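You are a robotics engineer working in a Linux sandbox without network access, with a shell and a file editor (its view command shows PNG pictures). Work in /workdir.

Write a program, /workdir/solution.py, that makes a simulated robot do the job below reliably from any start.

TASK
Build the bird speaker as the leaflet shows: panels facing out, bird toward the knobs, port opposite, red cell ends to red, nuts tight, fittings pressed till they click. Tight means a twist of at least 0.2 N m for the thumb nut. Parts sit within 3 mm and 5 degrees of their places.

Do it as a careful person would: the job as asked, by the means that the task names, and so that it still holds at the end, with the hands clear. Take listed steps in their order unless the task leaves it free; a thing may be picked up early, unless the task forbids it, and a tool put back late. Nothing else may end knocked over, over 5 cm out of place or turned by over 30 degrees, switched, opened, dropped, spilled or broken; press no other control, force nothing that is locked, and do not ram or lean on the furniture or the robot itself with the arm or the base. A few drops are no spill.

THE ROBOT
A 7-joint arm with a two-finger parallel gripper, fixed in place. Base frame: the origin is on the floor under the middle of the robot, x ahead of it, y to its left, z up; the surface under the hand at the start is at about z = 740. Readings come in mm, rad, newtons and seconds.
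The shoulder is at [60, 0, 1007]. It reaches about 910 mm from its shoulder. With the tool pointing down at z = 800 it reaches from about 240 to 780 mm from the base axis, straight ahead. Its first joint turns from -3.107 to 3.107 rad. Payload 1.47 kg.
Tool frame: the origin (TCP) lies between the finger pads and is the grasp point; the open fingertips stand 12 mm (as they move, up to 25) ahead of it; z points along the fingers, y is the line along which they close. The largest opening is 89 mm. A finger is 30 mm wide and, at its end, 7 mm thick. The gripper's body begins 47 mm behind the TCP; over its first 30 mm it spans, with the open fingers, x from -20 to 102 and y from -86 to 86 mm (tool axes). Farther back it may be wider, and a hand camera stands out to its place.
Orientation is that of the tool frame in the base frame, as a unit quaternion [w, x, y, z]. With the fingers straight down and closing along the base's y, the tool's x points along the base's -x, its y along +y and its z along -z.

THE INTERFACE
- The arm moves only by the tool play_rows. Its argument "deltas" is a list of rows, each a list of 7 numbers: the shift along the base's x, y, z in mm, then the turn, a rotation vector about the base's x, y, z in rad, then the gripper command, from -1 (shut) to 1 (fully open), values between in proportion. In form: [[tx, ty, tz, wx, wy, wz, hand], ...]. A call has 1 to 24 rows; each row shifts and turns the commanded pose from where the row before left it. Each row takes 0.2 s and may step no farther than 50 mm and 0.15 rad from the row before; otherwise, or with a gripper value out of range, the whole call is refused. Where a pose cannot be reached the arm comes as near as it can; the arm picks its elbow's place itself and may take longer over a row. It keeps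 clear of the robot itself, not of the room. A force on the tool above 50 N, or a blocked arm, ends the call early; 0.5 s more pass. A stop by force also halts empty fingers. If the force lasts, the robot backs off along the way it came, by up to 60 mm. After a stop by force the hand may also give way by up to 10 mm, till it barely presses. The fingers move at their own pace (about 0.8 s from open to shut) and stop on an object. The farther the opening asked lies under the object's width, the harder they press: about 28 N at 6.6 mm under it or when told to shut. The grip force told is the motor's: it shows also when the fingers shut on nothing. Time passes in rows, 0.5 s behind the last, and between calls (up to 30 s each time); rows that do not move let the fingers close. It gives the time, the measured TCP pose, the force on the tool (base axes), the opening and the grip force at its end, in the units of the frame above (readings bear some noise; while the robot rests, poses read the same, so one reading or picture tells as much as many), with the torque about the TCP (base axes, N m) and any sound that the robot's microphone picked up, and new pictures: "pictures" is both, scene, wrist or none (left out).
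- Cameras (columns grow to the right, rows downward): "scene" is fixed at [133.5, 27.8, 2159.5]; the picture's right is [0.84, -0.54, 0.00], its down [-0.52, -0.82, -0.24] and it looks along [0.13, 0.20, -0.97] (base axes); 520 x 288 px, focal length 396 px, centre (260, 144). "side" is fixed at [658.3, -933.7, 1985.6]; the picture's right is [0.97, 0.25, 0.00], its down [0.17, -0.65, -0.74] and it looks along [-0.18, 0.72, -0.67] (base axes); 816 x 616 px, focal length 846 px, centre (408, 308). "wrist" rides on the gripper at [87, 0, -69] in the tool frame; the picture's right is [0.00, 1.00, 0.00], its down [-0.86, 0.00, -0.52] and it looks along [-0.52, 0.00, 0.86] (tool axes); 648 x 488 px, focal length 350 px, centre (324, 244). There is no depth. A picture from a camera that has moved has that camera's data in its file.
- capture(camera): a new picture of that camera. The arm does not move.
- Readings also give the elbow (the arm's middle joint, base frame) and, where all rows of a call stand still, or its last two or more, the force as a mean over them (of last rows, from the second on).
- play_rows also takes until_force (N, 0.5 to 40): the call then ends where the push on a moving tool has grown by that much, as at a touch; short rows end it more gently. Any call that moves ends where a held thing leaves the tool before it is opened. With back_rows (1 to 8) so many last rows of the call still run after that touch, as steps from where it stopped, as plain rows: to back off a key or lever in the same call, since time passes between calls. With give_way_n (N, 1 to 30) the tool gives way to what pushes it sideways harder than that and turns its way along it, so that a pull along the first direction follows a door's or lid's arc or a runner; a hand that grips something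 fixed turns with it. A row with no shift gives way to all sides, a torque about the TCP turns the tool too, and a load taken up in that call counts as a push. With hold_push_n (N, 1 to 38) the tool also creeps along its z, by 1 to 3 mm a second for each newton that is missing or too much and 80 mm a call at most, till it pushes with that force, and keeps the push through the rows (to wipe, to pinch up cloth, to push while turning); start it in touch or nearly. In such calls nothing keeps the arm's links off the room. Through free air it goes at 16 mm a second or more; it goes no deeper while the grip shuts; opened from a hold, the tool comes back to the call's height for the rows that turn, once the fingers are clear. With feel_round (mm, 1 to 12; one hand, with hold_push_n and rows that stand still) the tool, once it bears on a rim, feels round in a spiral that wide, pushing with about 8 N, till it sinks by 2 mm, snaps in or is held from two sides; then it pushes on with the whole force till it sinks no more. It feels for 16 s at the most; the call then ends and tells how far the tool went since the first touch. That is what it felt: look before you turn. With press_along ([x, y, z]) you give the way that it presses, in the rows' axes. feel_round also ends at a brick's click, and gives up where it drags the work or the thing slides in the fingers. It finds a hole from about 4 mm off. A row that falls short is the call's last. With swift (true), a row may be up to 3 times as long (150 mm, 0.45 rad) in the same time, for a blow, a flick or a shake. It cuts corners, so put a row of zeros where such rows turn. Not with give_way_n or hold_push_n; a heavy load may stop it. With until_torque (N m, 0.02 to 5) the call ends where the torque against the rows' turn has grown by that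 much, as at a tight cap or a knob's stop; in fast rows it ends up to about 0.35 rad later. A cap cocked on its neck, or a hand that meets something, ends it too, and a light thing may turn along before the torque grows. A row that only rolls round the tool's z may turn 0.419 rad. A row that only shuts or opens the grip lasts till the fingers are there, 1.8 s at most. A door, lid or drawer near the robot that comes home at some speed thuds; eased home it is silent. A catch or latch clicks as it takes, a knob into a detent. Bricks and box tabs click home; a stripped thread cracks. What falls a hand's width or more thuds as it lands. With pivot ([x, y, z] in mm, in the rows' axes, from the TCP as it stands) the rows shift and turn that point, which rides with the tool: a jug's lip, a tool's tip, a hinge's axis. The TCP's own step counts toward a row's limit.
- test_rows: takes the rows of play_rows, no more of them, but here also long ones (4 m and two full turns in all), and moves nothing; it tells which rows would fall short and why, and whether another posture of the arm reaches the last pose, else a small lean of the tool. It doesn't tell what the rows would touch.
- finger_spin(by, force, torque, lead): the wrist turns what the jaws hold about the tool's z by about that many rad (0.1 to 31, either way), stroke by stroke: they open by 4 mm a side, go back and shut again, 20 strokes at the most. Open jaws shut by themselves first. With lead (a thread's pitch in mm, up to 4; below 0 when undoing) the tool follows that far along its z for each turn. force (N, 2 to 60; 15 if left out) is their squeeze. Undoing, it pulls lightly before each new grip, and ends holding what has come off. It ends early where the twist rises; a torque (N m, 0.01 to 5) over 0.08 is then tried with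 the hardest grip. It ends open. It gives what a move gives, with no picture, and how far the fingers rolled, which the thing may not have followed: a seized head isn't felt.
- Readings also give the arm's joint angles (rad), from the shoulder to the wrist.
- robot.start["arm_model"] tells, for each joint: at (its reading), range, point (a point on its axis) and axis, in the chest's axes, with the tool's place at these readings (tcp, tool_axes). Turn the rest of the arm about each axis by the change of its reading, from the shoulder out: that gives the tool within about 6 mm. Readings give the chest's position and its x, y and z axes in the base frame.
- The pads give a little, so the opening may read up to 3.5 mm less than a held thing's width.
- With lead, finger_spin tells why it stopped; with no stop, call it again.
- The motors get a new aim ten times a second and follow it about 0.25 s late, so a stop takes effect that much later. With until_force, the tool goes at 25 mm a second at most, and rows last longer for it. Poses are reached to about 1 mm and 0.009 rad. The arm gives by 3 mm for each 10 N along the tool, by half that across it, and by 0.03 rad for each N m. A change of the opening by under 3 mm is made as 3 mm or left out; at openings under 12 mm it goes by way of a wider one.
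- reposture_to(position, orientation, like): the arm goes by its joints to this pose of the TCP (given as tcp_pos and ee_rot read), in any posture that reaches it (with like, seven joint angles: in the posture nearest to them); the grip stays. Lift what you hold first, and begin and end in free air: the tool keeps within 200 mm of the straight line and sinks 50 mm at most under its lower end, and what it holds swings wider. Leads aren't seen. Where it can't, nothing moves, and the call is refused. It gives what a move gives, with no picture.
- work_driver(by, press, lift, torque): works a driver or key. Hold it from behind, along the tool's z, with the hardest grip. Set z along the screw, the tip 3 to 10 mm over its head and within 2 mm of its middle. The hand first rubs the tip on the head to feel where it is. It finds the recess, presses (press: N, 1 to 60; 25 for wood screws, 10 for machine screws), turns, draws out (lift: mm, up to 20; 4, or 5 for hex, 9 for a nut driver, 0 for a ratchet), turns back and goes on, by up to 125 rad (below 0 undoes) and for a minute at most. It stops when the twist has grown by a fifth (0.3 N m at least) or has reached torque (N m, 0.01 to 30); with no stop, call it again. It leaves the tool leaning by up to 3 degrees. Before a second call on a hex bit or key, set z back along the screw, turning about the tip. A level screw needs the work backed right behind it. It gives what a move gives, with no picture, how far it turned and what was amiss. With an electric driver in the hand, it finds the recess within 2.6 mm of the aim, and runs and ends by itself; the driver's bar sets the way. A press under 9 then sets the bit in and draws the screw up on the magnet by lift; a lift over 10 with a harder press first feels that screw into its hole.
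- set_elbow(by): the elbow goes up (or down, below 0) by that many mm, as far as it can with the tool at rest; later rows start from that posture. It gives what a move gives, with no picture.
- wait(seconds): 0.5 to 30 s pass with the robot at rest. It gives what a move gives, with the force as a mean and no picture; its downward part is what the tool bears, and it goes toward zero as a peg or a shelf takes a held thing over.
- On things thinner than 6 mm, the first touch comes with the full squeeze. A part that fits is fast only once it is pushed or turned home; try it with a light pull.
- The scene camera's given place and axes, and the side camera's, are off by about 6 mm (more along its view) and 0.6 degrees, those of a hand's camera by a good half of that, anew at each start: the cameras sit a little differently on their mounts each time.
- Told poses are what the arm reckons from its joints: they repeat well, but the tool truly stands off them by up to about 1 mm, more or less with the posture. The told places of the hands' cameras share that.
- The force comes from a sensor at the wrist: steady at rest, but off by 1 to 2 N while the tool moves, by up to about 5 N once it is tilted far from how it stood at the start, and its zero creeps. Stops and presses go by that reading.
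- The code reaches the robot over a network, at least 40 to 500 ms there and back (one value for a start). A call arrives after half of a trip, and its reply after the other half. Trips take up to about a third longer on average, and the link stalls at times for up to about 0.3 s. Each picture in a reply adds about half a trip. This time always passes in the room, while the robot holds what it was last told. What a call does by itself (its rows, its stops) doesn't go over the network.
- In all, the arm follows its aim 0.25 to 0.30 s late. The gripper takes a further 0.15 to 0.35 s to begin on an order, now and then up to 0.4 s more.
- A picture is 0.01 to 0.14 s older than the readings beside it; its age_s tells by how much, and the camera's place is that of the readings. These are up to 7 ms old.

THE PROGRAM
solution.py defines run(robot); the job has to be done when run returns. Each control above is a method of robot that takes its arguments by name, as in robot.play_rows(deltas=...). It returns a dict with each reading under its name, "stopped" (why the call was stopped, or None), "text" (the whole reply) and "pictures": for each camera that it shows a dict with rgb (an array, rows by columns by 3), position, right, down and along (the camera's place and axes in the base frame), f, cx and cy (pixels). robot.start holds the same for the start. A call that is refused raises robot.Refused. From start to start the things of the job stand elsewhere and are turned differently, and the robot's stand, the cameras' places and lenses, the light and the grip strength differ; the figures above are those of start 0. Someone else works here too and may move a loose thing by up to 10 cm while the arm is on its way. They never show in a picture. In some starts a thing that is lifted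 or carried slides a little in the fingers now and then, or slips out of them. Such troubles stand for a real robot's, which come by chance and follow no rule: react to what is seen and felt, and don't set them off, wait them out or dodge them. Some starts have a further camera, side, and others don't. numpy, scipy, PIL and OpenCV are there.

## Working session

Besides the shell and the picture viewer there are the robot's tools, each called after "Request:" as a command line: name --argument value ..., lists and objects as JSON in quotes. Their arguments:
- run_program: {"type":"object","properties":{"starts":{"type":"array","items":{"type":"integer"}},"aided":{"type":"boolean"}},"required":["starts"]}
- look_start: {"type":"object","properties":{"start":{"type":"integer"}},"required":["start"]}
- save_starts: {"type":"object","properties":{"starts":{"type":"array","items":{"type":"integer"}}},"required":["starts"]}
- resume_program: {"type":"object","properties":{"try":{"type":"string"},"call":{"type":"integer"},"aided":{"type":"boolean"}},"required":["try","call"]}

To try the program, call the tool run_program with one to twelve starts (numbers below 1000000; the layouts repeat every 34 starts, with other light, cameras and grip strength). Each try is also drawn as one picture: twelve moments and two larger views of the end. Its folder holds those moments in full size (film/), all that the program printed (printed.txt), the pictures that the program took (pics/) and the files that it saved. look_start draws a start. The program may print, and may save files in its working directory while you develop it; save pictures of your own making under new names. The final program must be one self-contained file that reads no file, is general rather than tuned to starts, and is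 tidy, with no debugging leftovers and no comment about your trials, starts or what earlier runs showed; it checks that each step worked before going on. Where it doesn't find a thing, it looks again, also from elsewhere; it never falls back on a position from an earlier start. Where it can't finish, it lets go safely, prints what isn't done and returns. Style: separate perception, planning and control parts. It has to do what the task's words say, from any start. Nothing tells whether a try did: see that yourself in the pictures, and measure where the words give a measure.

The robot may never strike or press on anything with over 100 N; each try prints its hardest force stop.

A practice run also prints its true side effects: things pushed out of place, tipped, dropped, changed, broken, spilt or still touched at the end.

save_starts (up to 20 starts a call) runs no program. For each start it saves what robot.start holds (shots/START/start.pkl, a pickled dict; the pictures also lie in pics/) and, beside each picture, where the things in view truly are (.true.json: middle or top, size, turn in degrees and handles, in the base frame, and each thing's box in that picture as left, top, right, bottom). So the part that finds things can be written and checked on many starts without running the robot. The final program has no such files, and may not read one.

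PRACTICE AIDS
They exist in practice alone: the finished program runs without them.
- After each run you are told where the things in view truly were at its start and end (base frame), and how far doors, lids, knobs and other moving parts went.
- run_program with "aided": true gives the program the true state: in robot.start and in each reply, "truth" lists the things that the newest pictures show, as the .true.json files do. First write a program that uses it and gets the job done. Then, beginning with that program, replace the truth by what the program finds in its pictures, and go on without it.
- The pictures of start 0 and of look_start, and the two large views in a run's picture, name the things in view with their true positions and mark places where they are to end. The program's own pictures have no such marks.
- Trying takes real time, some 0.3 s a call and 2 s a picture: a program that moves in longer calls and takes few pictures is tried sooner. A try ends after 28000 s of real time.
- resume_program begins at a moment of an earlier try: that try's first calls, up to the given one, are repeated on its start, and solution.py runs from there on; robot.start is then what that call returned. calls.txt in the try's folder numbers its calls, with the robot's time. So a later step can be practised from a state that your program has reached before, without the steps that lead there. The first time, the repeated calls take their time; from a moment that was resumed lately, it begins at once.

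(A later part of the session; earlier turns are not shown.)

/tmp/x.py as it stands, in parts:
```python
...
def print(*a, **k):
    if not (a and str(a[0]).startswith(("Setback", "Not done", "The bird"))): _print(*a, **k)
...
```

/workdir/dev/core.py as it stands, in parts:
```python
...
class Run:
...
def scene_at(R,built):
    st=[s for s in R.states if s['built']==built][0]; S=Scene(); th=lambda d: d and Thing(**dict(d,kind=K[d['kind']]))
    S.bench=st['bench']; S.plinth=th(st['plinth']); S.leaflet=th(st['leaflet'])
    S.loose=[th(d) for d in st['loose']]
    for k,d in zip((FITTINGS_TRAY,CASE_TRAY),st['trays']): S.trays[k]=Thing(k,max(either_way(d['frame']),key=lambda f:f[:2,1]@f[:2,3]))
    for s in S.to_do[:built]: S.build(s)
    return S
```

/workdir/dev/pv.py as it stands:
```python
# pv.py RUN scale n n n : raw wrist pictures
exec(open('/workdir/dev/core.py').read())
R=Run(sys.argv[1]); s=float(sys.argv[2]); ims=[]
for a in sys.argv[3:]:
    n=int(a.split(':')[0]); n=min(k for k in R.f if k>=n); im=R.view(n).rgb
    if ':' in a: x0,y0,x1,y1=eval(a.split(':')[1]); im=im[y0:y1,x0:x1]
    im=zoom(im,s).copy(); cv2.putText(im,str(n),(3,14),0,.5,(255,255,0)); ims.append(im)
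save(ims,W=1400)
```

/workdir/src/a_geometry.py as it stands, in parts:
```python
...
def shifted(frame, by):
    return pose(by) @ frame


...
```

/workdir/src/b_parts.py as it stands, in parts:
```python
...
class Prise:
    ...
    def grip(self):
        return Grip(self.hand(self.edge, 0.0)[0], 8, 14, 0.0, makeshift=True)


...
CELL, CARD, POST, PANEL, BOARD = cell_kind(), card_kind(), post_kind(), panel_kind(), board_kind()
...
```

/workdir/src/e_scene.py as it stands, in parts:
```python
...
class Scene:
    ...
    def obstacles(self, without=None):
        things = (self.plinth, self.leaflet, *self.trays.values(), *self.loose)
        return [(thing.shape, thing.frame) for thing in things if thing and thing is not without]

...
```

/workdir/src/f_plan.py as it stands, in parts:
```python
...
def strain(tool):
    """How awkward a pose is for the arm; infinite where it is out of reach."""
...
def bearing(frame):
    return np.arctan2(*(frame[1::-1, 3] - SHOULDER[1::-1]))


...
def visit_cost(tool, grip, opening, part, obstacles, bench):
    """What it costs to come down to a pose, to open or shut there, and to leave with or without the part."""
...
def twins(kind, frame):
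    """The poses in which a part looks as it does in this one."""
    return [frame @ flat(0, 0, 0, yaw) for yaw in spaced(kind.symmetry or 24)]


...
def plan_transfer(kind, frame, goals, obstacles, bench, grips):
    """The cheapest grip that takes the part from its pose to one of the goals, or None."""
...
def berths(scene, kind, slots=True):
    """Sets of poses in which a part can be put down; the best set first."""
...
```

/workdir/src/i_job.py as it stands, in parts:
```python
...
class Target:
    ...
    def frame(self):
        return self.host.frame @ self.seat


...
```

```bash
cd /workdir; cat src/b_parts.py
```

```text
# =============================================================================
# The kit and the hand: shapes, colours, grips and places
# =============================================================================

SIGNS = ((-1, -1), (1, -1), (1, 1), (-1, 1))
ROD, ROD_TOP = 56.0, 139.0
DECK, POCKET, BOX_TOP = 24.0, 19.0, 129.0   # heights above the bench
TRAY_FLOOR, PANEL_SLOT_DEPTH, CARD_SLOT_DEPTH = 6.0, 8.0, 12.0
PANEL_SLOTS = [flat(x, y, TRAY_FLOOR) for y in (15, 100) for x in (-60, 60)]    # in the trays' frames
CARD_SLOT = flat(-78, -52, TRAY_FLOOR)
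PERCHES = [flat(x, -21, TRAY_FLOOR + 4, np.pi) for x in (-60, 0, 60)]           # a panel's foot as it lies on the posts' pegs
SLOT_LEAN = 0.14                            # so far a panel can lean in its slot
PINCH_REACH = 14.0                          # a fingertip so near a panel's edge pinches it without sliding off
THREAD, THREAD_PITCH = 5.5, 1.0             # a nut takes hold so far above its seat
ALONG_X = pose(turn=(0, np.pi / 2, 0))      # lays a cylinder's axis along x
DOWNWARD = pose(turn=(np.pi, 0, 0))
CAMERA = pose((86.8, 0, -69.8), (0, -0.5437, 0)) @ flat(0, 0, 0, np.pi / 2)
FULL_OPENING = 88.8
WRIST = 247.0                               # so far behind the TCP the wrist stands out to one side

# Colours against the bench's wood, as spans of log red, log red/green and log green/blue.
COLOURS = {
    "wood": [((-0.3, 0.15), (-0.04, 0.04), (-0.06, 0.08))],
    "walnut": [((-0.75, -0.05), (0.05, 0.22), (-0.22, -0.02))],
    "dark": [((-1.6, -0.35), (-0.01, 0.18), (-0.34, -0.1))],
    "yellow": [((-0.35, 0.45), (-0.08, 0.06), (0.17, 0.6))],
    "brass": [((-0.6, 0.45), (-0.14, 0.12), (0.22, 0.8)), ((0.3, 0.8), (-0.28, -0.16), (-0.35, 0.5))],
    "orange": [((-0.35, 0.35), (0.13, 0.28), (-0.04, 0.22))],
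    "red": [((-0.8, 0.4), (0.32, 1.2), (-0.45, 0.0))],
    "blue": [((-1.6, -0.1), (-1.0, -0.38), (-0.95, -0.5))],
    "green": [((-1.8, -0.2), (-0.8, -0.24), (-0.22, 0.2))],
    "black": [((-2.5, -0.5), (-0.3, -0.08), (-0.5, -0.2))],
    "pale": [((0.12, 0.6), (-0.17, -0.06), (-0.22, -0.07))],
    "sunlit": [((0.12, 0.6), (-0.17, -0.06), (-0.22, -0.07)), ((0.15, 0.7), (-0.26, -0.12), (-0.34, -0.1))],
    "white": [((-0.1, 0.7), (-0.32, -0.14), (-0.4, -0.18))],
}


def finger_length(opening):
    """How far the fingertips stand ahead of the TCP."""
    return np.sqrt(55.0 ** 2 - (opening / 2 - 9) ** 2) - 30


def add_fingers(shape, opening):
    tip = finger_length(opening)
    for side in (-1, 1):
        shape.hull([(x, side * (opening / 2 + share * (7.5 + 0.45 * back)), tip - back) for x in np.linspace(-15.5, 15.5, 5)
                    for share in (0, 1) for back in (0, 3, 6, 10, 15, 22, 30, 40, 52)])
        shape.block((-15.5, 15.5), sorted((side * opening / 2, side * (opening / 2 + 42))), (tip - 85, tip - 52))
    return shape


@functools.cache
def finger_shape(opening):
    return add_fingers(Shape(), opening)


def fingertip_edges(opening):
    """The outlines that the fingertips show to the hand's camera."""
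    shape, tip = Shape(1.5), finger_length(opening)
    for side in (-1, 1):
        pad, back = side * (opening / 2 + 0.2), side * (opening / 2 + 7.45)
        shape.line((-10, pad, tip - 1.2), (10, pad, tip - 1.2)).line((-14.6, pad, tip - 24), (-14.6, pad, tip - 5))
        shape.line((15.45, back, tip - 13), (15.45, back, tip - 3))
    return shape.points, shape.tangents


@functools.cache
def hand_shape(opening):
    return (add_fingers(Shape(), opening).block((-22, 22), (-52, 52), (-77, -47))
            .block((-29, 29), (-52, 52), (-105, -77)).block((-52, -25), (-18, 18), (-130, -85))
            .block((68, 106), (-16, 16), (-100, -47)).block((29, 95), (-16, 16), (-170, -100))
            .cylinder((0, 0), 39, (-150, -105), rims=(), sides=False)
            .cylinder((0, 0), 48, (-290, -150), rims=(), sides=False)
            .hull([(radius * np.cos(angle), radius * np.sin(angle), rise - WRIST) for angle in spaced(10)
                   for radius, rise in ((100, 50), (130, 15), (130, -15), (100, -50))]))


@dataclass(eq=False)
class Grip:
    tool: np.ndarray    # the tool's pose in the part's frame
    width: float
    room: float         # how much wider the fingers come
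    cost: float
    tip: float = 0.0    # as they shut, the fingers tip the part by so much about its foot
    light: bool = False         # on a low relief, which a hard grip would squeeze out
    makeshift: bool = False     # the part may hang askew, or a finger may bear on its relief

    def holds(self, opening, slack):
        return -1.3 < opening - self.width < (8 if self.makeshift else slack)

    @property
    def coming(self):
        return self.width + self.room + 170 * abs(self.tip)

    @property
    def going(self):
        return self.width + 0.65 * self.room

    def tipped(self, frame):
        return frame @ pose(turn=self.tip * np.cross(self.tool[:3, 1], Z))

    def taking(self, frame):
        """The tool's pose as it takes a part that stands at this pose."""
        return self.tipped(frame) @ self.tool


def pinch(point, bite, width, room, yaws, tilts=(0.0,), floor=-np.inf, aside=0.0, cost=0.0):
    """Grips from above about a point that lies bite behind the fingertips, which stay over the floor.

    They tilt about the line along which the fingers close. With aside the point
    lies that far from the pads' middle, toward their lower corner."""
    grips = []
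    for yaw, tilt in itertools.product(yaws, tilts):
        height = max(point[2], floor + bite * np.cos(tilt) + (15.5 - aside) * abs(np.sin(tilt)))
        back = pose((aside * np.sign(tilt), 0, bite - finger_length(width)))
        tool = flat(*point[:2], height, yaw) @ DOWNWARD @ pose(turn=tilt * Y) @ back
        grips.append(Grip(tool, width, room, cost + 3 * abs(tilt)))
    return grips


def tipping(grips, *angles):
    return [replace(grip, tip=tip, cost=grip.cost + 12 * abs(tip)) for grip in grips for tip in both_ways(*angles)]


def thumb(top, yaws, tilts=(0.0,), shifts=(0.0,)):
    """Ways to press on a part's top with the shut fingers, shifted along their edge."""
    return [Grip(grip.tool @ pose(shift * X), 0.0, 0.0, 4 * grip.cost + 0.03 * abs(shift))
            for grip in pinch((0, 0, top), 0, 0, 0, yaws, tilts) for shift in shifts]


def spaced(count):
    return np.arange(count) * 2 * np.pi / count


def both_ways(*sizes):
    return (0.0, *sizes, *np.negative(sizes))


def patch(x, y, z, count=24):
    """Points strewn evenly through a box."""
    share = np.outer(np.arange(count) + 0.5, (0.8192, 0.6710, 0.5497)) % 1
    low, high = np.array([x, y, z], float).T
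    return low + share * (high - low)


def band(inner, outer, z, count=24):
    """Points strewn evenly over a flat ring."""
    angle, radius = np.arange(count) * 2.4, np.sqrt(np.linspace(inner ** 2, outer ** 2, count))
    return np.c_[radius * np.cos(angle), radius * np.sin(angle), np.full(count, z)]


def about(axis, *angles):
    return [pose(turn=angle * axis) for angle in angles]


def tilts_about(axis, least, most):
    return about(axis, *np.arange(least, most + 0.1, np.pi / 8))


def all_round(point, width, yaws, bites, asides=both_ways(4, 8, 11)):
    """Grips on a point from all round the line along which the fingers close."""
    return [Grip(flat(*point, yaw) @ DOWNWARD @ pose(turn=pitch * Y) @ pose((aside, 0, bite - finger_length(width))),
                 width, 14, 0.5 * (bites[0] - bite) + 0.1 * abs(aside))
            for yaw, pitch, bite, aside in itertools.product(yaws, spaced(48), bites, asides)]


def spun(frame, angle):
    """A panel's pose, turned in its own plane."""
    return frame @ pose((0, 0, 47.1), angle * Y) @ pose((0, 0, -47.1))


def relief_grips(width, yaws, middle=47.1, cost=0.0):
    """Grips on the relief of a panel that lies on its back, with the fingertips on its face."""
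    lying = pose(turn=-np.pi / 2 * X)
    return [replace(grip, tool=inverse(lying) @ grip.tool, light=True)
            for grip in pinch(carry(lying, (0, -4, middle)), 0, width, 10, yaws, cost=cost)]


@dataclass(eq=False)
class Prise:
    """A grip on an edge of a lying panel. The fingers come at a slant, one under the edge and one
    on the face; as they raise the edge, the panel swings into line with them. Where there is no room
    for that, they come steeply, and the hand leans over as it draws the upper fingertip toward the edge."""
    edge: np.ndarray    # in the panel's frame: on the edge's lower corner, y off the upper face, z outward
    quarter: int        # the quarter turns from the panel's top to this edge
    yaw: float          # 0 or a half turn of the hand
    bite: float         # how far the lower finger reaches past the corner
    reach: float        # how far from the edge the upper fingertip lands
    rock: float         # the upper finger rocks a panel on its relief by so much, which raises the edge
    cost: float

    def slant(self, reach):
        return np.arccos(self.bite / np.hypot(reach, 8)) - np.arctan2(8, reach)

    @property
    def steep(self):
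        return self.reach > PINCH_REACH

    def hand(self, edge, slant, over=0.0, under=0.0):
        """The tool's pose and opening on an edge, with so much room over and under it."""
        opening = self.bite * np.tan(slant) + 8 / np.cos(slant) + over + under
        centre = pose((0, under - opening / 2, self.bite - finger_length(opening)), self.yaw * Z)
        return edge @ pose(turn=-slant * X) @ DOWNWARD @ centre, opening

    def raised(self, frame, angle):
        """The edge's pose with the panel swung up by the angle."""
        rocked = frame @ self.edge @ pose((0, -4, -65), -self.rock * X) @ pose((0, 4, 65))
        return rocked @ pose(-95 * Z, -angle * X) @ pose((95 - 3 * angle) * Z)

    def arrival(self, frame):
        return self.hand(self.raised(frame, 0), self.slant(self.reach), over=0.0 if self.steep else 4.0, under=4.0)

    def lean(self, frame):
        reaches = np.linspace(self.reach, PINCH_REACH, int(max(self.reach - PINCH_REACH, 0) / 4) + 1) if self.steep else []
        return [self.hand(self.raised(frame, 0.002 * (self.reach - reach)), self.slant(reach)) for reach in reaches]

    def swing(self, frame):
        reach = min(self.reach, PINCH_REACH)
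        slant, start = self.slant(reach), 0.002 * (self.reach - reach)
        return [self.hand(self.raised(frame, start + angle), slant - angle) for angle in slant * np.linspace(0.2, 1, 5)]

    @property
    def grip(self):
        return Grip(self.hand(self.edge, 0.0)[0], 8, 14, 0.0, makeshift=True)


@functools.cache
def prises(face_up):
    bites = [(bite, reach, 0.0) for bite in (9, 7, 5, 3.5, 2) for reach in (bite, 10, 14, 30, 45, 62)]
    bites = [entry for entry in bites if entry[1] <= PINCH_REACH] if face_up else bites + [(7, 84, 0.14), (5, 84, 0.14)]
    return [Prise(spun(flat(0, 0, 0, np.pi * face_up), quarter * np.pi / 2) @ pose((aside, -4, 94.2 + 1.15 * (quarter % 2))),
                  quarter, yaw, bite, reach, rock, 0.2 * (9 - bite) ** 1.7 + 0.03 * abs(aside) + 0.02 * reach + 15 * rock)
            for quarter, yaw, aside, (bite, reach, rock) in itertools.product(range(4), spaced(2), both_ways(15, 30), bites)]


@dataclass(eq=False)
class Fall:
    """What it takes to find a part that has fallen, and to set it upright again."""
    middle: tuple
    paint: list         # colours that it shows from any side
    turns: list         # the ways in which it may lie
    rests: list         # those in which it lies on a level floor, other than upright
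    releases: list      # those in which it may be let go, the best first
    grips: list = field(default_factory=list)
    mark: tuple = None  # two sets of points on one of its ends, and how far their colours differ at least


@dataclass(eq=False)
class Kind:
    name: str
    shape: Shape
    paint: list                     # pairs of a colour and points that show it
    symmetry: int                   # it looks the same this often in a turn about its z; 0 if round
    grips: list = field(default_factory=list)
    presses: list = field(default_factory=list)
    stands: float = TRAY_FLOOR      # its height above the bench in the tray
    leans: tuple = (0.0, 0.0)       # how far it may lean there, about its x and y
    guises: int = 1                 # so many turns about its z are told apart by edges, not by colour
    telltale: Shape = None          # the edges that tell them apart
    snug: float = 0.0               # the push that it takes to enter its seat
    fall: Fall = None
    slots: list = ()                # what holds it upright in its tray
    slot_depth: float = 0.0

    @property
    def radius(self):
        return norm(self.shape.skin[:, :2]).max()

    def lying(self, turn, floor):
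        """Its pose when it is turned so and lies on a floor, with its middle over the origin."""
        frame = turn @ pose(np.negative(self.fall.middle))
        return shifted(frame, (floor - carry(frame, self.shape.skin)[:, 2].min()) * Z)


def plinth_kind():
    shape = Shape(3).block((-77, 77), (-123, 77), (6, POCKET))
    shape.rectangle((-77, 77), (-124, 77), DECK).rectangle((-70.3, 70.3), (-122.4, -78), DECK + 0.35)
    near, far = ROD - 13.55, ROD + 13.55
    for x, y in (((-77, 77), (-124, -far)), ((-77, 77), (far, 77)), ((-77, 77), (-near, near)),
                 ((-near, near), (-far, far)), ((-77, -far), (-far, far)), ((far, 77), (-far, far))):
        shape.block(x, y, (6, DECK))
    for a, b in SIGNS:
        rod = (a * ROD, b * ROD)
        shape.cylinder(rod, 2.7, (POCKET, 127.6), rims=(0,)).cylinder(rod, 3.0, (127.6, ROD_TOP - 1), rims=(0,))
        shape.ring((*rod, ROD_TOP), 2.2)
        shape.rectangle((a * near, a * far), (b * near, b * far), DECK)
    shape.box((-25.2, 25.2), (-37.2, -26.8), (DECK, 32)).rectangle((-20.4, 20.4), (-33.05, -30.95), 32)
    for y in (-1, 30):
        bed = ((-37.4, 37.4), (y - 13, y + 13))
        shape.block(*bed, (DECK, 25.6)).rectangle(*bed, 25.6)
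        for a in (-1, 1):
            shape.box(sorted((a * 33.3, a * 37)), (y - 8.8, y + 8.8), (25.6, 41.8))
        for a, b in SIGNS:
            shape.box(sorted((a * 22.2, a * 27.9)), sorted((y + b * 9.7, y + b * 12.4)), (25.6, 35.8))
    for x in (-40, 40):
        shape.cylinder((x, -100), 6, (DECK, 25.8), sides=False).cylinder((x, -100), 2.7, (25.8, 37.6))
    deck = np.vstack([patch((-72, 72), (48, 74), (DECK, DECK)), patch((-72, 72), (-74, -42), (DECK, DECK))])
    paint = [("yellow", patch((-67, 67), (-119, -81), (DECK, DECK), 60)), ("walnut", deck)]
    return Kind("plinth", shape, paint, 1, pinch((0, -32, 30), 3.5, 10.4, 8, spaced(2), both_ways(0.2), floor=26), stands=0.0)


def leaflet_kind():
    lean = pose(turn=(-0.51, 0, 0))
    shape = Shape(8).block((-210, 210), (0, 4), (0, 297), lean)
    corners = carry(lean, [(-210, 0, 297), (-210, 0, 0), (210, 0, 0), (210, 0, 297)])
    for a, b in zip(corners, np.roll(corners, -1, axis=0)):
        shape.line(a, b)
    margin = np.vstack([patch((-205, 205), (0, 0), (6, 16), 40), *(patch((a * 195, a * 203), (0, 0), (6, 150)) for a in (-1, 1))])
    wood = np.vstack([patch((-205, 205), (-20, -8), (0, 0), 40), *(patch((a * 222, a * 235), (0, 15), (0, 0), 10) for a in (-1, 1))])
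    return Kind("leaflet", shape, [("white", carry(lean, margin)), ("wood", wood)], symmetry=1, stands=0.0, leans=(0.05, 0.0))


def slot_shape(length, gap, depth):
    shape = Shape(2)
    for a in (-1, 1):
        shape.box((-length / 2, length / 2), sorted((a * gap / 2, a * (gap / 2 + 6))), (0, depth), foot=True)
    return shape


def tray_kinds():
    case, fittings = Shape(4), Shape(4)
    for shape in (case, fittings):
        shape.rectangle((-130, 130), (-145, 145), 13).rectangle((-125, 125), (-140, 140), 13)
        for a in (-1, 1):
            shape.block(sorted((a * 125, a * 130)), (-145, 145), (0, 13)).block((-130, 130), sorted((a * 140, a * 145)), (0, 13))
    for slot in PANEL_SLOTS:
        case.add(slot_shape(80, 8.6, PANEL_SLOT_DEPTH), slot)
    for x in (-90, -30, 30, 90):
        case.cylinder((x, -92), 2.5, (TRAY_FLOOR, 18), rims=(0, 1))
    for x in (-80, 10):
        fittings.box((x - 4, x + 4), (0, 110), (TRAY_FLOOR, 16), foot=True)
    fittings.add(slot_shape(52, 2.2, CARD_SLOT_DEPTH), CARD_SLOT)
    return Kind("case tray", case, [], 1, stands=0.0), Kind("fittings tray", fittings, [], 1, stands=0.0)


def cell_kind():
    shape = Shape(2).cylinder((0, 0), 9, (-32.5, 31), ALONG_X, rims=(0, 1)).ring((0, 0, 19.2), 9.02, ALONG_X)
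    paint = [("blue", patch((-29, 16), (-5, 5), (6, 7.5))), ("red", patch((22, 29), (-5, 5), (6, 7.5), 10))]
    grips = [grip for x in both_ways(3) for bite in (6, 3.5)
             for grip in pinch((x, 0, 0), bite, 18, 5, spaced(2), cost=0.5 * (6 - bite))]
    inside = [("blue", patch((-29, 16), (-4, 4), (-4, 4))), ("red", patch((23, 28), (-4, 4), (-4, 4), 10))]
    fall = Fall((0, 0, 0), inside, tilts_about(Y, -np.pi / 2, np.pi / 2), [], about(Y, 0), all_round((0, 0, 0), 18, spaced(2), (9, 6, 3)))
    return Kind("cell", shape, paint, 1, grips, thumb(9, spaced(4), shifts=both_ways(6)), stands=15.0, leans=(0.0, 0.04), fall=fall)


def card_kind():
    shape = Shape(2).box((-30, 30), (-0.78, 0.78), (7.7, 51), foot=True).box((-14.3, 14.3), (-10.8, -0.78), (14.7, 35))
    shape.block((-20, 20), (-0.78, 0.78), (0, 7.7))
    for y in (-0.78, 0.78):
        shape.line((-20, y, 7.7), (-20, y, 0)).line((-20, y, 0), (20, y, 0)).line((20, y, 0), (20, y, 7.7))
    for x in (-22, 22):
        shape.cylinder((x, 24.3), 4, (0.78, 10), pose(turn=(np.pi / 2, 0, 0)))
    green = np.vstack([patch((-28, 28), (0, 0), (40, 49)), patch((-28, 28), (0, 0), (12, 49))])
    fall = Fall((0, 0, 27), [("green", green)], tilts_about(X, -np.pi / 2, np.pi / 2), about(X, -np.pi / 2, np.pi / 2),
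                about(X, np.pi / 2, np.pi / 4), all_round((0, 0, 30), 60, np.pi / 2 + spaced(2), (6, 3, 0.5)))
    return Kind("amplifier card", shape, [("green", green)], 1, pinch((0, 0, 46), 8, 1.6, 20, spaced(2)),
                thumb(51, np.pi / 4 + spaced(4)), leans=(0.05, 0.02), guises=2, telltale=shape, snug=12.0, fall=fall,
                slots=[CARD_SLOT], slot_depth=CARD_SLOT_DEPTH)


def post_kind():
    side, groove, depth = 13.0, 4.5, 6.8
    corners = [(-side, -side), (side, -side), (side, -groove), (depth, -groove), (depth, groove), (side, groove),
               (side, side), (groove, side), (groove, depth), (-groove, depth), (-groove, side), (-side, side)]
    shape = Shape(2.5).outline(corners, 100).ring((0, 0, 100), 3.45).outline(corners, 0)
    for corner in corners:
        shape.line((*corner, 0), (*corner, 100))
    for x, y in (((-side, depth), (-side, depth)), ((depth, side), (-side, -groove)),
                 ((-side, -groove), (depth, side)), ((groove, side), (groove, side))):
        shape.block(x, y, (0, 100))
    grips = tipping(pinch((0, 0, 86), 9, 26, 12, spaced(4), both_ways(0.25, 0.5, 0.75, 1.0)), 0.06, 0.12)
    paint = np.vstack([patch((-11, 11), (-11, 11), (100, 100)), patch((-11, 11), (-11, 11), (5, 95))])
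    top = Shape(1.0).outline(corners, 100).block((-side, depth), (-side, depth), (0, 100))
    fall = Fall((0, 0, 50), [("dark", patch((-8, 8), (-8, 8), (4, 96), 48))], tilts_about(Y, 0, np.pi / 2), about(Y, np.pi / 2),
                about(Y, 0, np.pi, np.pi / 2), all_round((0, 0, 50), 26, spaced(4), (9, 6, 3), both_ways(5)))
    return Kind("post", shape, [("dark", paint)], 1, grips, leans=(0.01, 0.01), guises=4, telltale=top, fall=fall)


def panel_kind():
    shape, ends = Shape(4).box((-48.25, 48.25), (-4, 4), (0, 94.2), foot=True), Shape(0.7)
    for x, z in itertools.product((-48.25, 48.25), (0, 94.2)):
        ends.line((x, -4, z), (x, 4, z))
    shape.add(ends, np.eye(4)).block((-36, 36), (-9, -4), (12, 82))
    grips = pinch((0, 0, 89), 5, 8, 14, spaced(2))
    for x, yaw in itertools.product((-1, 1), spaced(2)):
        outward = -x * np.cos(yaw)
        grips += pinch((0, 0, 92), 3, 8, 14, [yaw], [outward * 0.45])
        for reach, tilt in ((0, 0.25), (30, 0.25), (38, 0.5), (40, 0.75), (41, 1.0)):
            grips += pinch((x * reach, 0, 88), 6, 8, 14, [yaw], [outward * tilt], cost=0.02 * reach)
    fall = Fall((0, 0, 47.1), [("sunlit", patch((-45, 45), (0, 0), (3, 91), 60))], tilts_about(X, -np.pi / 2, 0),
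                about(X, -np.pi / 2, np.pi / 2), about(X, -np.pi / 4, -np.pi / 2))
    return Kind("panel", shape, [("pale", patch((-46, 46), (-2.5, 2.5), (94.2, 94.2), 40))], 1,
                tipping(grips, 0.06, 0.12, 0.18, 0.24, 0.3), leans=(0.06, 0.0), fall=fall, slots=PANEL_SLOTS, slot_depth=PANEL_SLOT_DEPTH)


def board_kind():
    shape = Shape(3).rectangle((-69, 69), (-69, 69), 10).rectangle((-69, 69), (-69, 69), 0)
    for radius in (23.1, 31.1, 32.9):
        shape.ring((0, 0, 10), radius)
    grips = []
    for (a, b), yaw in zip(SIGNS, spaced(4)):
        shape.ring((a * ROD, b * ROD, 10), 3.5).line((a * 69, b * 69, 0), (a * 69, b * 69, 10))
        shape.block((-69, 69), (17.6, 69), (0, 10), flat(0, 0, 0, yaw))
        grips += pinch(carry(flat(0, 0, 0, yaw), (0, 43.3, 5)), 9, 51.4, 10, yaw + spaced(2))
    paint = np.vstack([band(36, 64, 10, 40), *(patch((a * 62, a * 66), (b * 62, b * 66), (10, 10), 5) for a, b in SIGNS)])
    fall = Fall((0, 0, 5), [("orange", paint)], tilts_about(X, 0, np.pi / 4), [], about(X, 0), grips)
    return Kind("top board", shape, [("orange", paint)], 4, grips, stands=16.0, fall=fall)


def round_fall(height, width, paint, mark=None):
    return Fall((0, 0, height), paint, tilts_about(Y, 0, np.pi), about(Y, np.pi / 2, np.pi), about(Y, 0, 0.3, np.pi / 2, np.pi),
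                all_round((0, 0, height), width, spaced(2), (6, 4, 2, 0.5)), mark)


def bore_mark():
    return band(0, 1.8, -0.3, 8), band(4.4, 6, -0.3, 16), 0.3


def nut_kind():
    shape = Shape(2).cylinder((0, 0), 12.7, (3.5, 13.5), rims=(0, 1)).cylinder((0, 0), 7, (0, 3.5), rims=(0,), sides=False)
    return Kind("thumb nut", shape, [("brass", band(0, 10.5, 13.5))], 0, pinch((0, 0, 9.5), 7, 25.4, 8, spaced(24)), snug=5.0,
                fall=round_fall(8.5, 25.4, [("brass", band(5, 10.5, 8.5))], bore_mark()))


def speaker_kind():
    shape = Shape(2).cylinder((0, 0), 26.5, (28, 36), rims=(0, 1)).ring((0, 0, 36), 19.5)
    shape.cylinder((0, 0), 16.4, (0, 12), rims=(0, 1)).cylinder((0, 0), 15, (12, 28), rims=(), sides=False)
    grips = pinch((0, 0, 32), 2.5, 53, 10, spaced(24), both_ways(0.15, 0.3, 0.45, 0.6), floor=29, aside=8)
    inside = np.vstack([band(0, 13, 5), band(23, 25, 32)])
    return Kind("loudspeaker", shape, [("black", band(21.5, 25, 36, 40))], 0, grips, fall=round_fall(32, 53, [("black", inside)]))


def grille_kind():
    shape = Shape(2).cylinder((0, 0), 30, (0, 12.8), rims=(0, 1)).ring((0, 0, 13.3), 25.2)
    bars, gaps = (np.vstack([band(radius + shift, radius + shift, 13.1) for radius in (10, 15, 20)]) for shift in (0, 2.5))
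    return Kind("grille", shape, [("brass", band(26.5, 29, 13.3, 40))], 0,
                pinch((0, 0, 8), 5, 60, 10, spaced(24), both_ways(0.15, 0.3, 0.45), floor=2), thumb(13.3, spaced(24), both_ways(0.05)),
                fall=round_fall(6.4, 60, [("brass", band(27, 29, 6.4, 40))], (bars, gaps, 0.07)))


def knob_kind():
    shape = Shape(2).cylinder((0, 0), 12, (0, 15.3), rims=(0, 1)).ring((0, 0, 17), 10.3)
    grips = [grip for bite in (9, 5) for grip in
             pinch((0, 0, 14), bite, 24, 10, spaced(24), both_ways(0.08, 0.16, 0.3), floor=2.5, cost=0.3 * (9 - bite))]
    return Kind("knob", shape, [("red", band(0, 10, 16))], 0, grips, thumb(17, spaced(24), both_ways(0.06, 0.15), both_ways(7)),
                fall=round_fall(8.3, 24, [("red", band(4, 9, 8.3))], bore_mark()))


PLINTH, LEAFLET = plinth_kind(), leaflet_kind()
CASE_TRAY, FITTINGS_TRAY = tray_kinds()
CELL, CARD, POST, PANEL, BOARD = cell_kind(), card_kind(), post_kind(), panel_kind(), board_kind()
NUT, SPEAKER, GRILLE, KNOB = nut_kind(), speaker_kind(), grille_kind(), knob_kind()
FITTINGS, CASE = (BOARD, CELL, SPEAKER, GRILLE, NUT, KNOB, CARD), (PANEL, POST)
PARTS = FITTINGS + CASE
RELIEF_GRIPS = {"port": relief_grips(36.7, spaced(24)), "bird": relief_grips(65.5, spaced(2), middle=45),
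                "rosette": relief_grips(62.8, spaced(8) + np.pi / 8) + relief_grips(68, spaced(8), cost=1.0)}
HOLDER_END = patch((34, 36.5), (-7, 7), (5.8, 5.8))     # the wall at a seated cell's red end


@dataclass(eq=False)
class Step:
    name: str
    kind: Kind
    seat: np.ndarray    # the part's pose in the plinth's frame
    mouth: float        # how far above the seat it meets what guides it
    face: str = ""
    catch: float = 0.0  # from this height over the seat it has to be pressed or screwed home


def leaflet_steps():
    corners = [(a * ROD, b * ROD) for a, b in SIGNS]

    def panel(face, yaw):
        return Step(face + " panel", PANEL, flat(0, 0, 0, yaw) @ flat(0, -ROD, DECK), POCKET + 100 - DECK, face)

    return [*(Step("cell", CELL, flat(0, y, 36.0), 15.0, catch=8.0) for y in (30, -1)),
            Step("amplifier card", CARD, flat(0, -32, 24.3), 7.7, catch=5.5),
            *(Step("post", POST, flat(*corner, POCKET, yaw), ROD_TOP - POCKET) for corner, yaw in zip(corners, spaced(4))),
            panel("port", np.pi), panel("bird", 0), panel("rosette", np.pi / 2), panel("rosette", -np.pi / 2),
            Step("top board", BOARD, flat(0, 0, BOX_TOP - 10), ROD_TOP - BOX_TOP + 10),
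            *(Step("thumb nut", NUT, flat(*corner, BOX_TOP), ROD_TOP - BOX_TOP, catch=THREAD + 1.5) for corner in corners),
            Step("loudspeaker", SPEAKER, flat(0, 0, BOX_TOP - 28.5), 28.5),
            Step("grille", GRILLE, flat(0, 0, BOX_TOP), 8.0, catch=6.0),
            *(Step("knob", KNOB, flat(x, -100, 25.8), 11.8, catch=10.0) for x in (-40, 40))]
```

```bash
cd /workdir; cat dev/wrap.py | head -120; tail -3 runs/042_start36/replies.txt | cut -c1-600
```

```text
# ---- development harness ----
import pickle, base64, traceback
np.set_printoptions(suppress=True, linewidth=250, precision=2)
_log = open("log.txt", "w"); _n = [0]; _k = [0]
_KINDS = {k.name: k for k in (PLINTH, LEAFLET, CASE_TRAY, FITTINGS_TRAY, CELL, CARD, POST, PANEL, BOARD, NUT, SPEAKER, GRILLE, KNOB)}
def _fmt(a):
    if isinstance(a, (float, np.floating)): return "%.2f" % a
    if isinstance(a, np.ndarray) and a.shape == (6,): return "[%.1f %.1f %.1f | %.0f %.0f %.0f]" % (*a[:3], *(1000 * a[3:]))
    return str(a).replace("\n", " ")
def note(*a): print(_n[0], *map(_fmt, a), file=_log, flush=True)
def show(name, views, items, crop=True):
    for view in views:
        s = 2
        im = cv2.resize(view.rgb, None, fx=s, fy=s, interpolation=cv2.INTER_CUBIC)
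        for shape, frame in items:
            P, T = visible_edges(view, shape, frame, [o for o in items if o[1] is not frame])
            for u, v in (view.project(carry(frame, P)) + .5) * s - .5: im[int(round(v)):int(round(v)) + 2, int(round(u)):int(round(u)) + 2] = (0, 255, 0)
        _k[0] += 1
        cv2.imwrite("o_%04d_%03d_%s.jpg" % (view.call, _k[0], name), im[..., ::-1], [1, 85])
_vi = View.__init__
def _vinit(self, picture, opening, mount): _vi(self, picture, opening, mount); self.rgb = picture["rgb"]; self.call = _n[0]
View.__init__ = _vinit
_tr = open("trace.txt", "w")
def trace(*a): print(_n[0], *map(_fmt, a), file=_tr, flush=True)
def state(b, name, target):
    arm = b.arm
    note(name, twist_of(inverse(target.frame) @ arm.tool @ b.hold.held), np.round(arm.force, 1), "c%d" % arm.clicks, "w%.1f" % arm.opening,
         *[line[:60].replace("stopped in row", "row") for line in arm.reply["text"].split("\n") if not re.match(r"(t:|tcp_pos|ee_rot|force|mean force|moment|width|grip_force|joint|elbow|chest|strokes)", line)])
def _state(b):
    th = lambda t: t and dict(kind=t.kind.name, frame=t.frame, face=t.face, carving=t.carving)
    s = b.scene
    return dict(call=_n[0], mount=b.arm.mount, offsets=b.arm.offsets, hand=2*b.arm.asked/FULL_OPENING-1, aim=b.arm.aim, tare=b.arm.tare, bench=s.bench, plinth=th(s.plinth), leaflet=th(s.leaflet),
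                loose=[th(t) for t in s.loose], trays=[th(t) for t in s.trays.values()], built=20 - len(s.to_do))
_states = []
def checkpoint(b, step):
    _states.append(pickle.loads(pickle.dumps(_state(b)))); pickle.dump(_states, open("states.pkl", "wb"))
    note("=====", 20 - len(b.scene.to_do), step.name, "t", b.arm.reply["t"])
    if 20 - len(b.scene.to_do) >= STOP: raise SystemExit
def _restore(b, st):
    th = lambda d: d and Thing(**dict(d, kind=_KINDS[d["kind"]]))
    s = b.scene; _n[0] = st["call"]
    b.arm.mount[:] = st["mount"]; b.arm.offsets = list(st["offsets"]); b.arm.asked = (st["hand"]+1)/2*FULL_OPENING; b.arm.aim = st["aim"]; b.arm.tare = st.get("tare", np.zeros(3))
    s.bench = st["bench"]; s.plinth = th(st["plinth"]); s.leaflet = th(st["leaflet"])
    s.loose = [th(d) for d in st["loose"]]
    for k, d in zip((FITTINGS_TRAY, CASE_TRAY), st["trays"]): s.trays[k] = Thing(k, max(either_way(d["frame"]), key=lambda f: f[:2, 1] @ f[:2, 3]))
    for step in s.to_do[:st["built"]]: s.build(step)
class _Robot:
    def __init__(self, robot): self._r = robot; self.start = robot.start; self.Refused = robot.Refused; self.calls = open("replies.txt", "w"); self.pics = {}
    def __getattr__(self, name):
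        def call(**k):
            _n[0] += 1
            o = getattr(self._r, name)(**k)
            p = (o.get("pictures") or {}).get("wrist")
            if p: self.pics[_n[0]] = o["width"]; pickle.dump(self.pics, open("widths.pkl", "wb"))
            rows = k.pop("deltas", None)
            print(_n[0], name, k, "" if rows is None else "%d rows %s hand %.2f" % (len(rows), np.sum(rows, 0)[:6], rows[-1][6]), "->", o["text"].replace("\n", " | ")[:900],
                  *([[(t["name"][:9], *t.get("centre", ()), t.get("yaw"), t.get("tilt")) for t in o["truth"]]] if o.get("truth") else []), file=self.calls, flush=True)
            return o
        return call
def run(robot):
    if STATE and not robot.start.get("pictures"): robot.start["pictures"] = robot.capture(camera="wrist")["pictures"]
    b = Builder(_Robot(robot))
    if STATE: _restore(b, pickle.loads(base64.b64decode(STATE)))
    try: b.run()
    except SystemExit: pass
    except Exception: note(traceback.format_exc()); print(traceback.format_exc()[-160:])
    print("built", 20 - len(b.scene.to_do))
1212 play_rows {'pictures': 'wrist'} 16 rows [ -4.12  16.01 -64.31  -0.     0.    -1.3 ] hand 0.56 -> t: 6797.4 | tcp_pos: [308.6, 573.6, 862.0] | ee_rot: [0.0, 0.795, -0.607, 0.001] | force: [-1.3, 0.8, -0.8] | moment: [-0.16, -0.21, 0.01] | width: 69.5 | grip_force: 0.0 | joint angles: [0.991, 0.639, 0.229, 1.468, -0.159, 1.054, 2.559] | elbow: [167.8, 186.9, 1212.1] | joints allow a turn about the tool's z of: [0.524, -6.109] | chest position: [0.1, 0.1, 1006.9] | chest axes: [[1.0, 0.0, 0.0], [0.0, 1.0, 0.0], [0.0, 0.0, 1.0]] [('speaker p', 424.0, 470.0, 809.0, -56.0, 0), ('corner po', 61.
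1213 play_rows {'pictures': 'wrist'} 23 rows [ -8.15 -17.8    2.64  -0.07  -0.17   1.56] hand 0.56 -> t: 6803.1 | tcp_pos: [300.3, 555.1, 863.9] | ee_rot: [-0.009, 0.989, 0.129, 0.074] | force: [-1.4, 0.7, -0.9] | moment: [-0.13, -0.25, -0.02] | width: 69.5 | grip_force: 0.1 | joint angles: [0.822, 0.539, 0.452, 1.688, -0.443, 0.92, 1.211] | elbow: [173.0, 156.1, 1234.1] | joints allow a turn about the tool's z of: [2.094, -4.538] | chest position: [0.1, 0.1, 1006.9] | chest axes: [[1.0, 0.0, 0.0], [0.0, 1.0, 0.0], [0.0, 0.0, 1.0]] [('speaker p', 424.0, 470.0, 809.0, -56.0, 0), ('corner po', 6
1214 play_rows {} 9 rows [ 0.    0.   63.84 -0.   -0.   -0.  ] hand 0.56 -> t: 6829.4 | tcp_pos: [300.4, 555.4, 928.1] | ee_rot: [-0.009, 0.989, 0.129, 0.074] | force: [-1.4, 0.7, -0.9] | moment: [-0.14, -0.25, -0.03] | width: 69.5 | grip_force: 0.0 | joint angles: [0.813, 0.464, 0.48, 1.611, -0.384, 1.059, 1.159] | elbow: [161.0, 141.8, 1247.9] | joints allow a turn about the tool's z of: [2.094, -4.538] | chest position: [0.1, 0.1, 1006.9] | chest axes: [[1.0, 0.0, 0.0], [0.0, 1.0, 0.0], [0.0, 0.0, 1.0]] [('speaker p', 424.0, 470.0, 809.0, -56.0, 0), ('corner po', 61.0, 711.0, 796.0, -44.0, 
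```

```bash
cd /workdir; python3 dev/pv.py 042_start36 1 95:150,100,500,400 101:150,100,500,400 102:150,100,500,400 151:150,100,500,400 152:150,100,500,400 ; ls runs/042_start36 | head -20
```

```text
calls.txt
film
film.png
log.txt
o_0003_001_survey.jpg
o_0008_002_survey.jpg
o_0009_003_survey.jpg
o_0027_004_spot.jpg
o_0033_005_sight.jpg
o_0034_006_sight.jpg
o_0049_007_seated.jpg
o_0050_008_spot.jpg
o_0057_009_sight.jpg
o_0058_010_sight.jpg
o_0080_011_seated.jpg
o_0082_012_spot.jpg
o_0093_013_found.jpg
o_0093_016_spot.jpg
o_0093_019_spot.jpg
o_0093_022_spot.jpg
```

View /workdir/v/m.png

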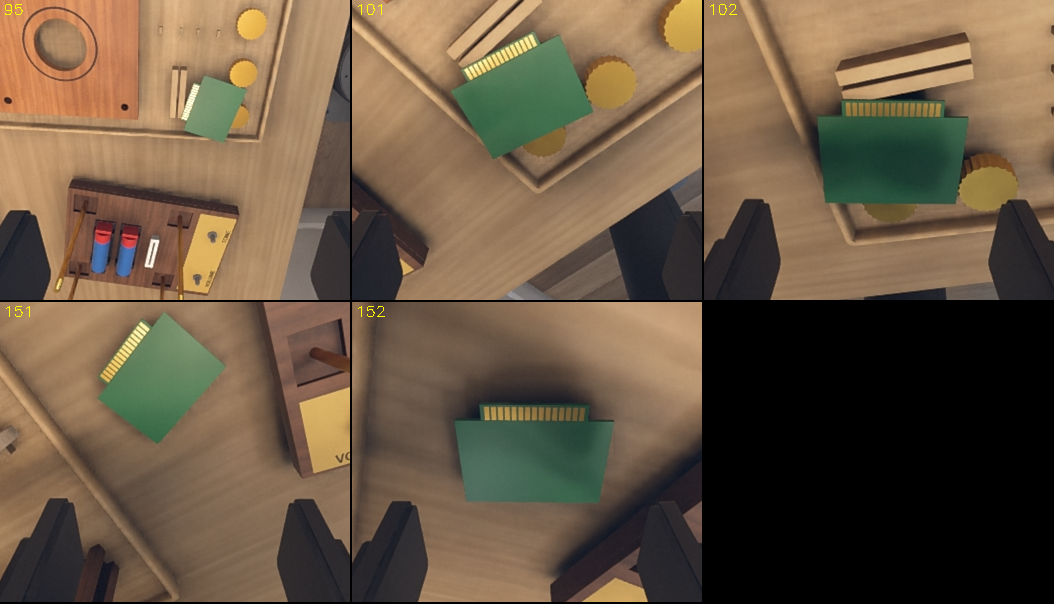

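```bash
cd /workdir; cat > /tmp/t.py <<'E'
exec(open('/workdir/dev/core.py').read())
for r in ('042_start36','042_start42','042_start40'):
    R=Run(r); S=scene_at(R,2); S.loose=[t for t in S.loose if t.kind is not CARD]
    step=S.to_do[0]; goals=twins(CARD,S.plinth.frame@step.seat)
    t=time.time()
    sets=list(berths(S,CARD))
    print(r,[len(s) for s in sets],time.time()-t)
    ok=[g for g in CARD.fall.grips if np.isfinite(strain(goals[0]@g.tool)) and np.isfinite(visit_cost(goals[0]@g.tool,g,g.going,CARD.shape,S.obstacles(),S.bench))]
    print(' grips ok at socket',len(ok),sorted({round(float(np.degrees(np.arctan2(g.tool[1,2],-g.tool[2,2])))) for g in ok}))
    for k,poses in enumerate(sets[1:]):
      t=time.time()
      for f in poses:
        p=plan_transfer(CARD,shifted(f,-6*Z),goals,S.obstacles(),S.bench,CARD.fall.grips)
        if k==0: print('  ',f[:2,3].round(),round(np.degrees(np.arctan2(f[1,2],f[0,2])-bearing(f))%360), p and (round(p.cost,1),round(float(np.degrees(np.arctan2(p.grip.tool[1,2],-p.grip.tool[2,2]))))))
      print(' t',time.time()-t,len(poses))
E
python3 /tmp/t.py | awk '{printf "%s%s", $0, (/^  /?" |":"\n")}' | sed 's/  */ /g'
```

```text
042_start36 [2, 52, 62] 0.11678338050842285
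 grips ok at socket 176 [-30, -23, -22, -15, -8, -7, 0, 7, 8]
 [416. 352.] 267 None | [407. 333.] 313 None | [413. 314.] 360 None | [432. 305.] 47 None | [451. 312.] 93 None | [460. 330.] 137 None | [454. 350.] 180 None | [435. 359.] 223 None | [233. 516.] 267 None | [233. 496.] 313 None | [248. 481.] 0 None | [269. 482.] 47 None | [283. 496.] 93 None | [283. 517.] 137 None | [268. 531.] 180 None | [247. 531.] 223 None | [269. 552.] 267 None | [269. 531.] 313 None | [283. 517.] 360 None | [304. 516.] 47 None | [318. 531.] 93 None | [319. 551.] 137 None | [304. 566.] 180 None | [284. 566.] 223 None | [452. 386.] 267 None | [488. 346.] 93 None | [305. 588.] 268 None | [304. 567.] 313 None | [318. 552.] 360 None | [339. 551.] 47 None | [354. 565.] 92 None | [355. 586.] 137 None | [341. 601.] 180 None | [320. 602.] 223 None | [563. 237.] 0 None | [612. 260.] 180 None | [356. 609.] 268 None | [354. 589.] 313 None | [367. 573.] 360 None | [388. 571.] 47 None | [404. 584.] 92 None | [406. 604.] 137 None | [393. 620.] 180 None | [372. 622.] 223 None | [344. 655.] 268 None | [342. 635.] 313 None | [356. 619.] 0 None | [377. 618.] 47 None | [392. 632.] 92 None | [393. 653.] 136 None | [380. 668.] 180 None | [359. 669.] 224 None | t 5.5108044147491455 52
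 t 36.775230884552 62
042_start42 [2, 39, 53] 0.12161993980407715
 grips ok at socket 347 [-68, -60, -53, -45, -38, -30, -23, -22, -15, -8, -7, 0, 7, 8]
 [227. 432.] 267 None | [227. 411.] 313 None | [241. 396.] 0 None | [261. 395.] 47 None | [276. 409.] 93 (np.float64(22.8), -68) | [277. 430.] 137 None | [263. 445.] 180 None | [242. 446.] 223 (np.float64(9.6), -45) | [536. 170.] 0 (np.float64(15.0), -68) | [587. 188.] 180 None | [573. 203.] 223 (np.float64(5.9), -45) | [455. 328.] 267 (np.float64(4.7), -45) | [487. 284.] 93 None | [384. 291.] 266 (np.float64(5.0), -45) | [374. 273.] 312 (np.float64(11.2), -38) | [380. 253.] 360 None | [398. 243.] 48 None | [418. 249.] 94 None | [428. 267.] 137 None | [422. 287.] 180 None | [404. 297.] 223 (np.float64(8.6), -60) | [518. 437.] 268 (np.float64(4.9), -45) | [509. 419.] 313 (np.float64(26.5), -68) | [516. 399.] 360 None | [534. 390.] 47 (np.float64(27.5), -68) | [554. 397.] 92 None | [563. 415.] 137 None | [556. 435.] 180 None | [538. 444.] 223 None | [165. 558.] 267 None | [169. 538.] 313 None | [206. 529.] 47 None | [215. 566.] 137 None | [178. 575.] 223 None | [529. 393.] 267 (np.float64(5.9), -38) | [524. 355.] 360 None | [562. 350.] 93 None | [572. 368.] 137 None | [567. 388.] 180 None | t 22.784634590148926 39
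 t 130.604065656662 53
042_start40 [2, 50, 64] 0.12232327461242676
 grips ok at socket 309 [-53, -45, -38, -30, -23, -22, -15, -8, -7, 0, 7, 8]
 [303. 466.] 267 None | [300. 446.] 313 None | [313. 429.] 0 None | [333. 426.] 47 (np.float64(17.2), -53) | [350. 439.] 93 (np.float64(20.2), -53) | [352. 459.] 137 (np.float64(6.3), -45) | [340. 476.] 180 None | [319. 479.] 223 None | [253. 475.] 267 None | [252. 455.] 313 None | [266. 439.] 0 None | [287. 438.] 47 None | [302. 452.] 93 None | [303. 473.] 137 None | [289. 488.] 180 None | [268. 489.] 223 (np.float64(5.4), -45) | [312. 524.] 267 None | [310. 504.] 313 None | [323. 488.] 0 None | [343. 485.] 47 None | [359. 499.] 93 None | [361. 519.] 137 (np.float64(7.5), -45) | [348. 535.] 180 None | [328. 537.] 223 None | [187. 597.] 267 None | [189. 577.] 313 None | [206. 564.] 0 None | [226. 567.] 47 None | [239. 584.] 93 None | [236. 604.] 137 None | [219. 617.] 180 None | [199. 614.] 223 None | [601. 249.] 267 None | [587. 214.] 0 None | [637. 234.] 180 None | [622. 249.] 223 (np.float64(5.0), -45) | [335. 569.] 268 None | [333. 549.] 313 None | [367. 531.] 47 None | [383. 544.] 92 None | [372. 580.] 180 None | [351. 583.] 223 None | [579. 460.] 268 (np.float64(16.6), -53) | [570. 442.] 313 None | [575. 422.] 360 None | [594. 412.] 47 None | [613. 418.] 92 None | [623. 436.] 137 None | [617. 456.] 180 None | [599. 466.] 223 (np.float64(5.0), -45) | t 20.863025188446045 50
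 t 112.46830654144287 64
```

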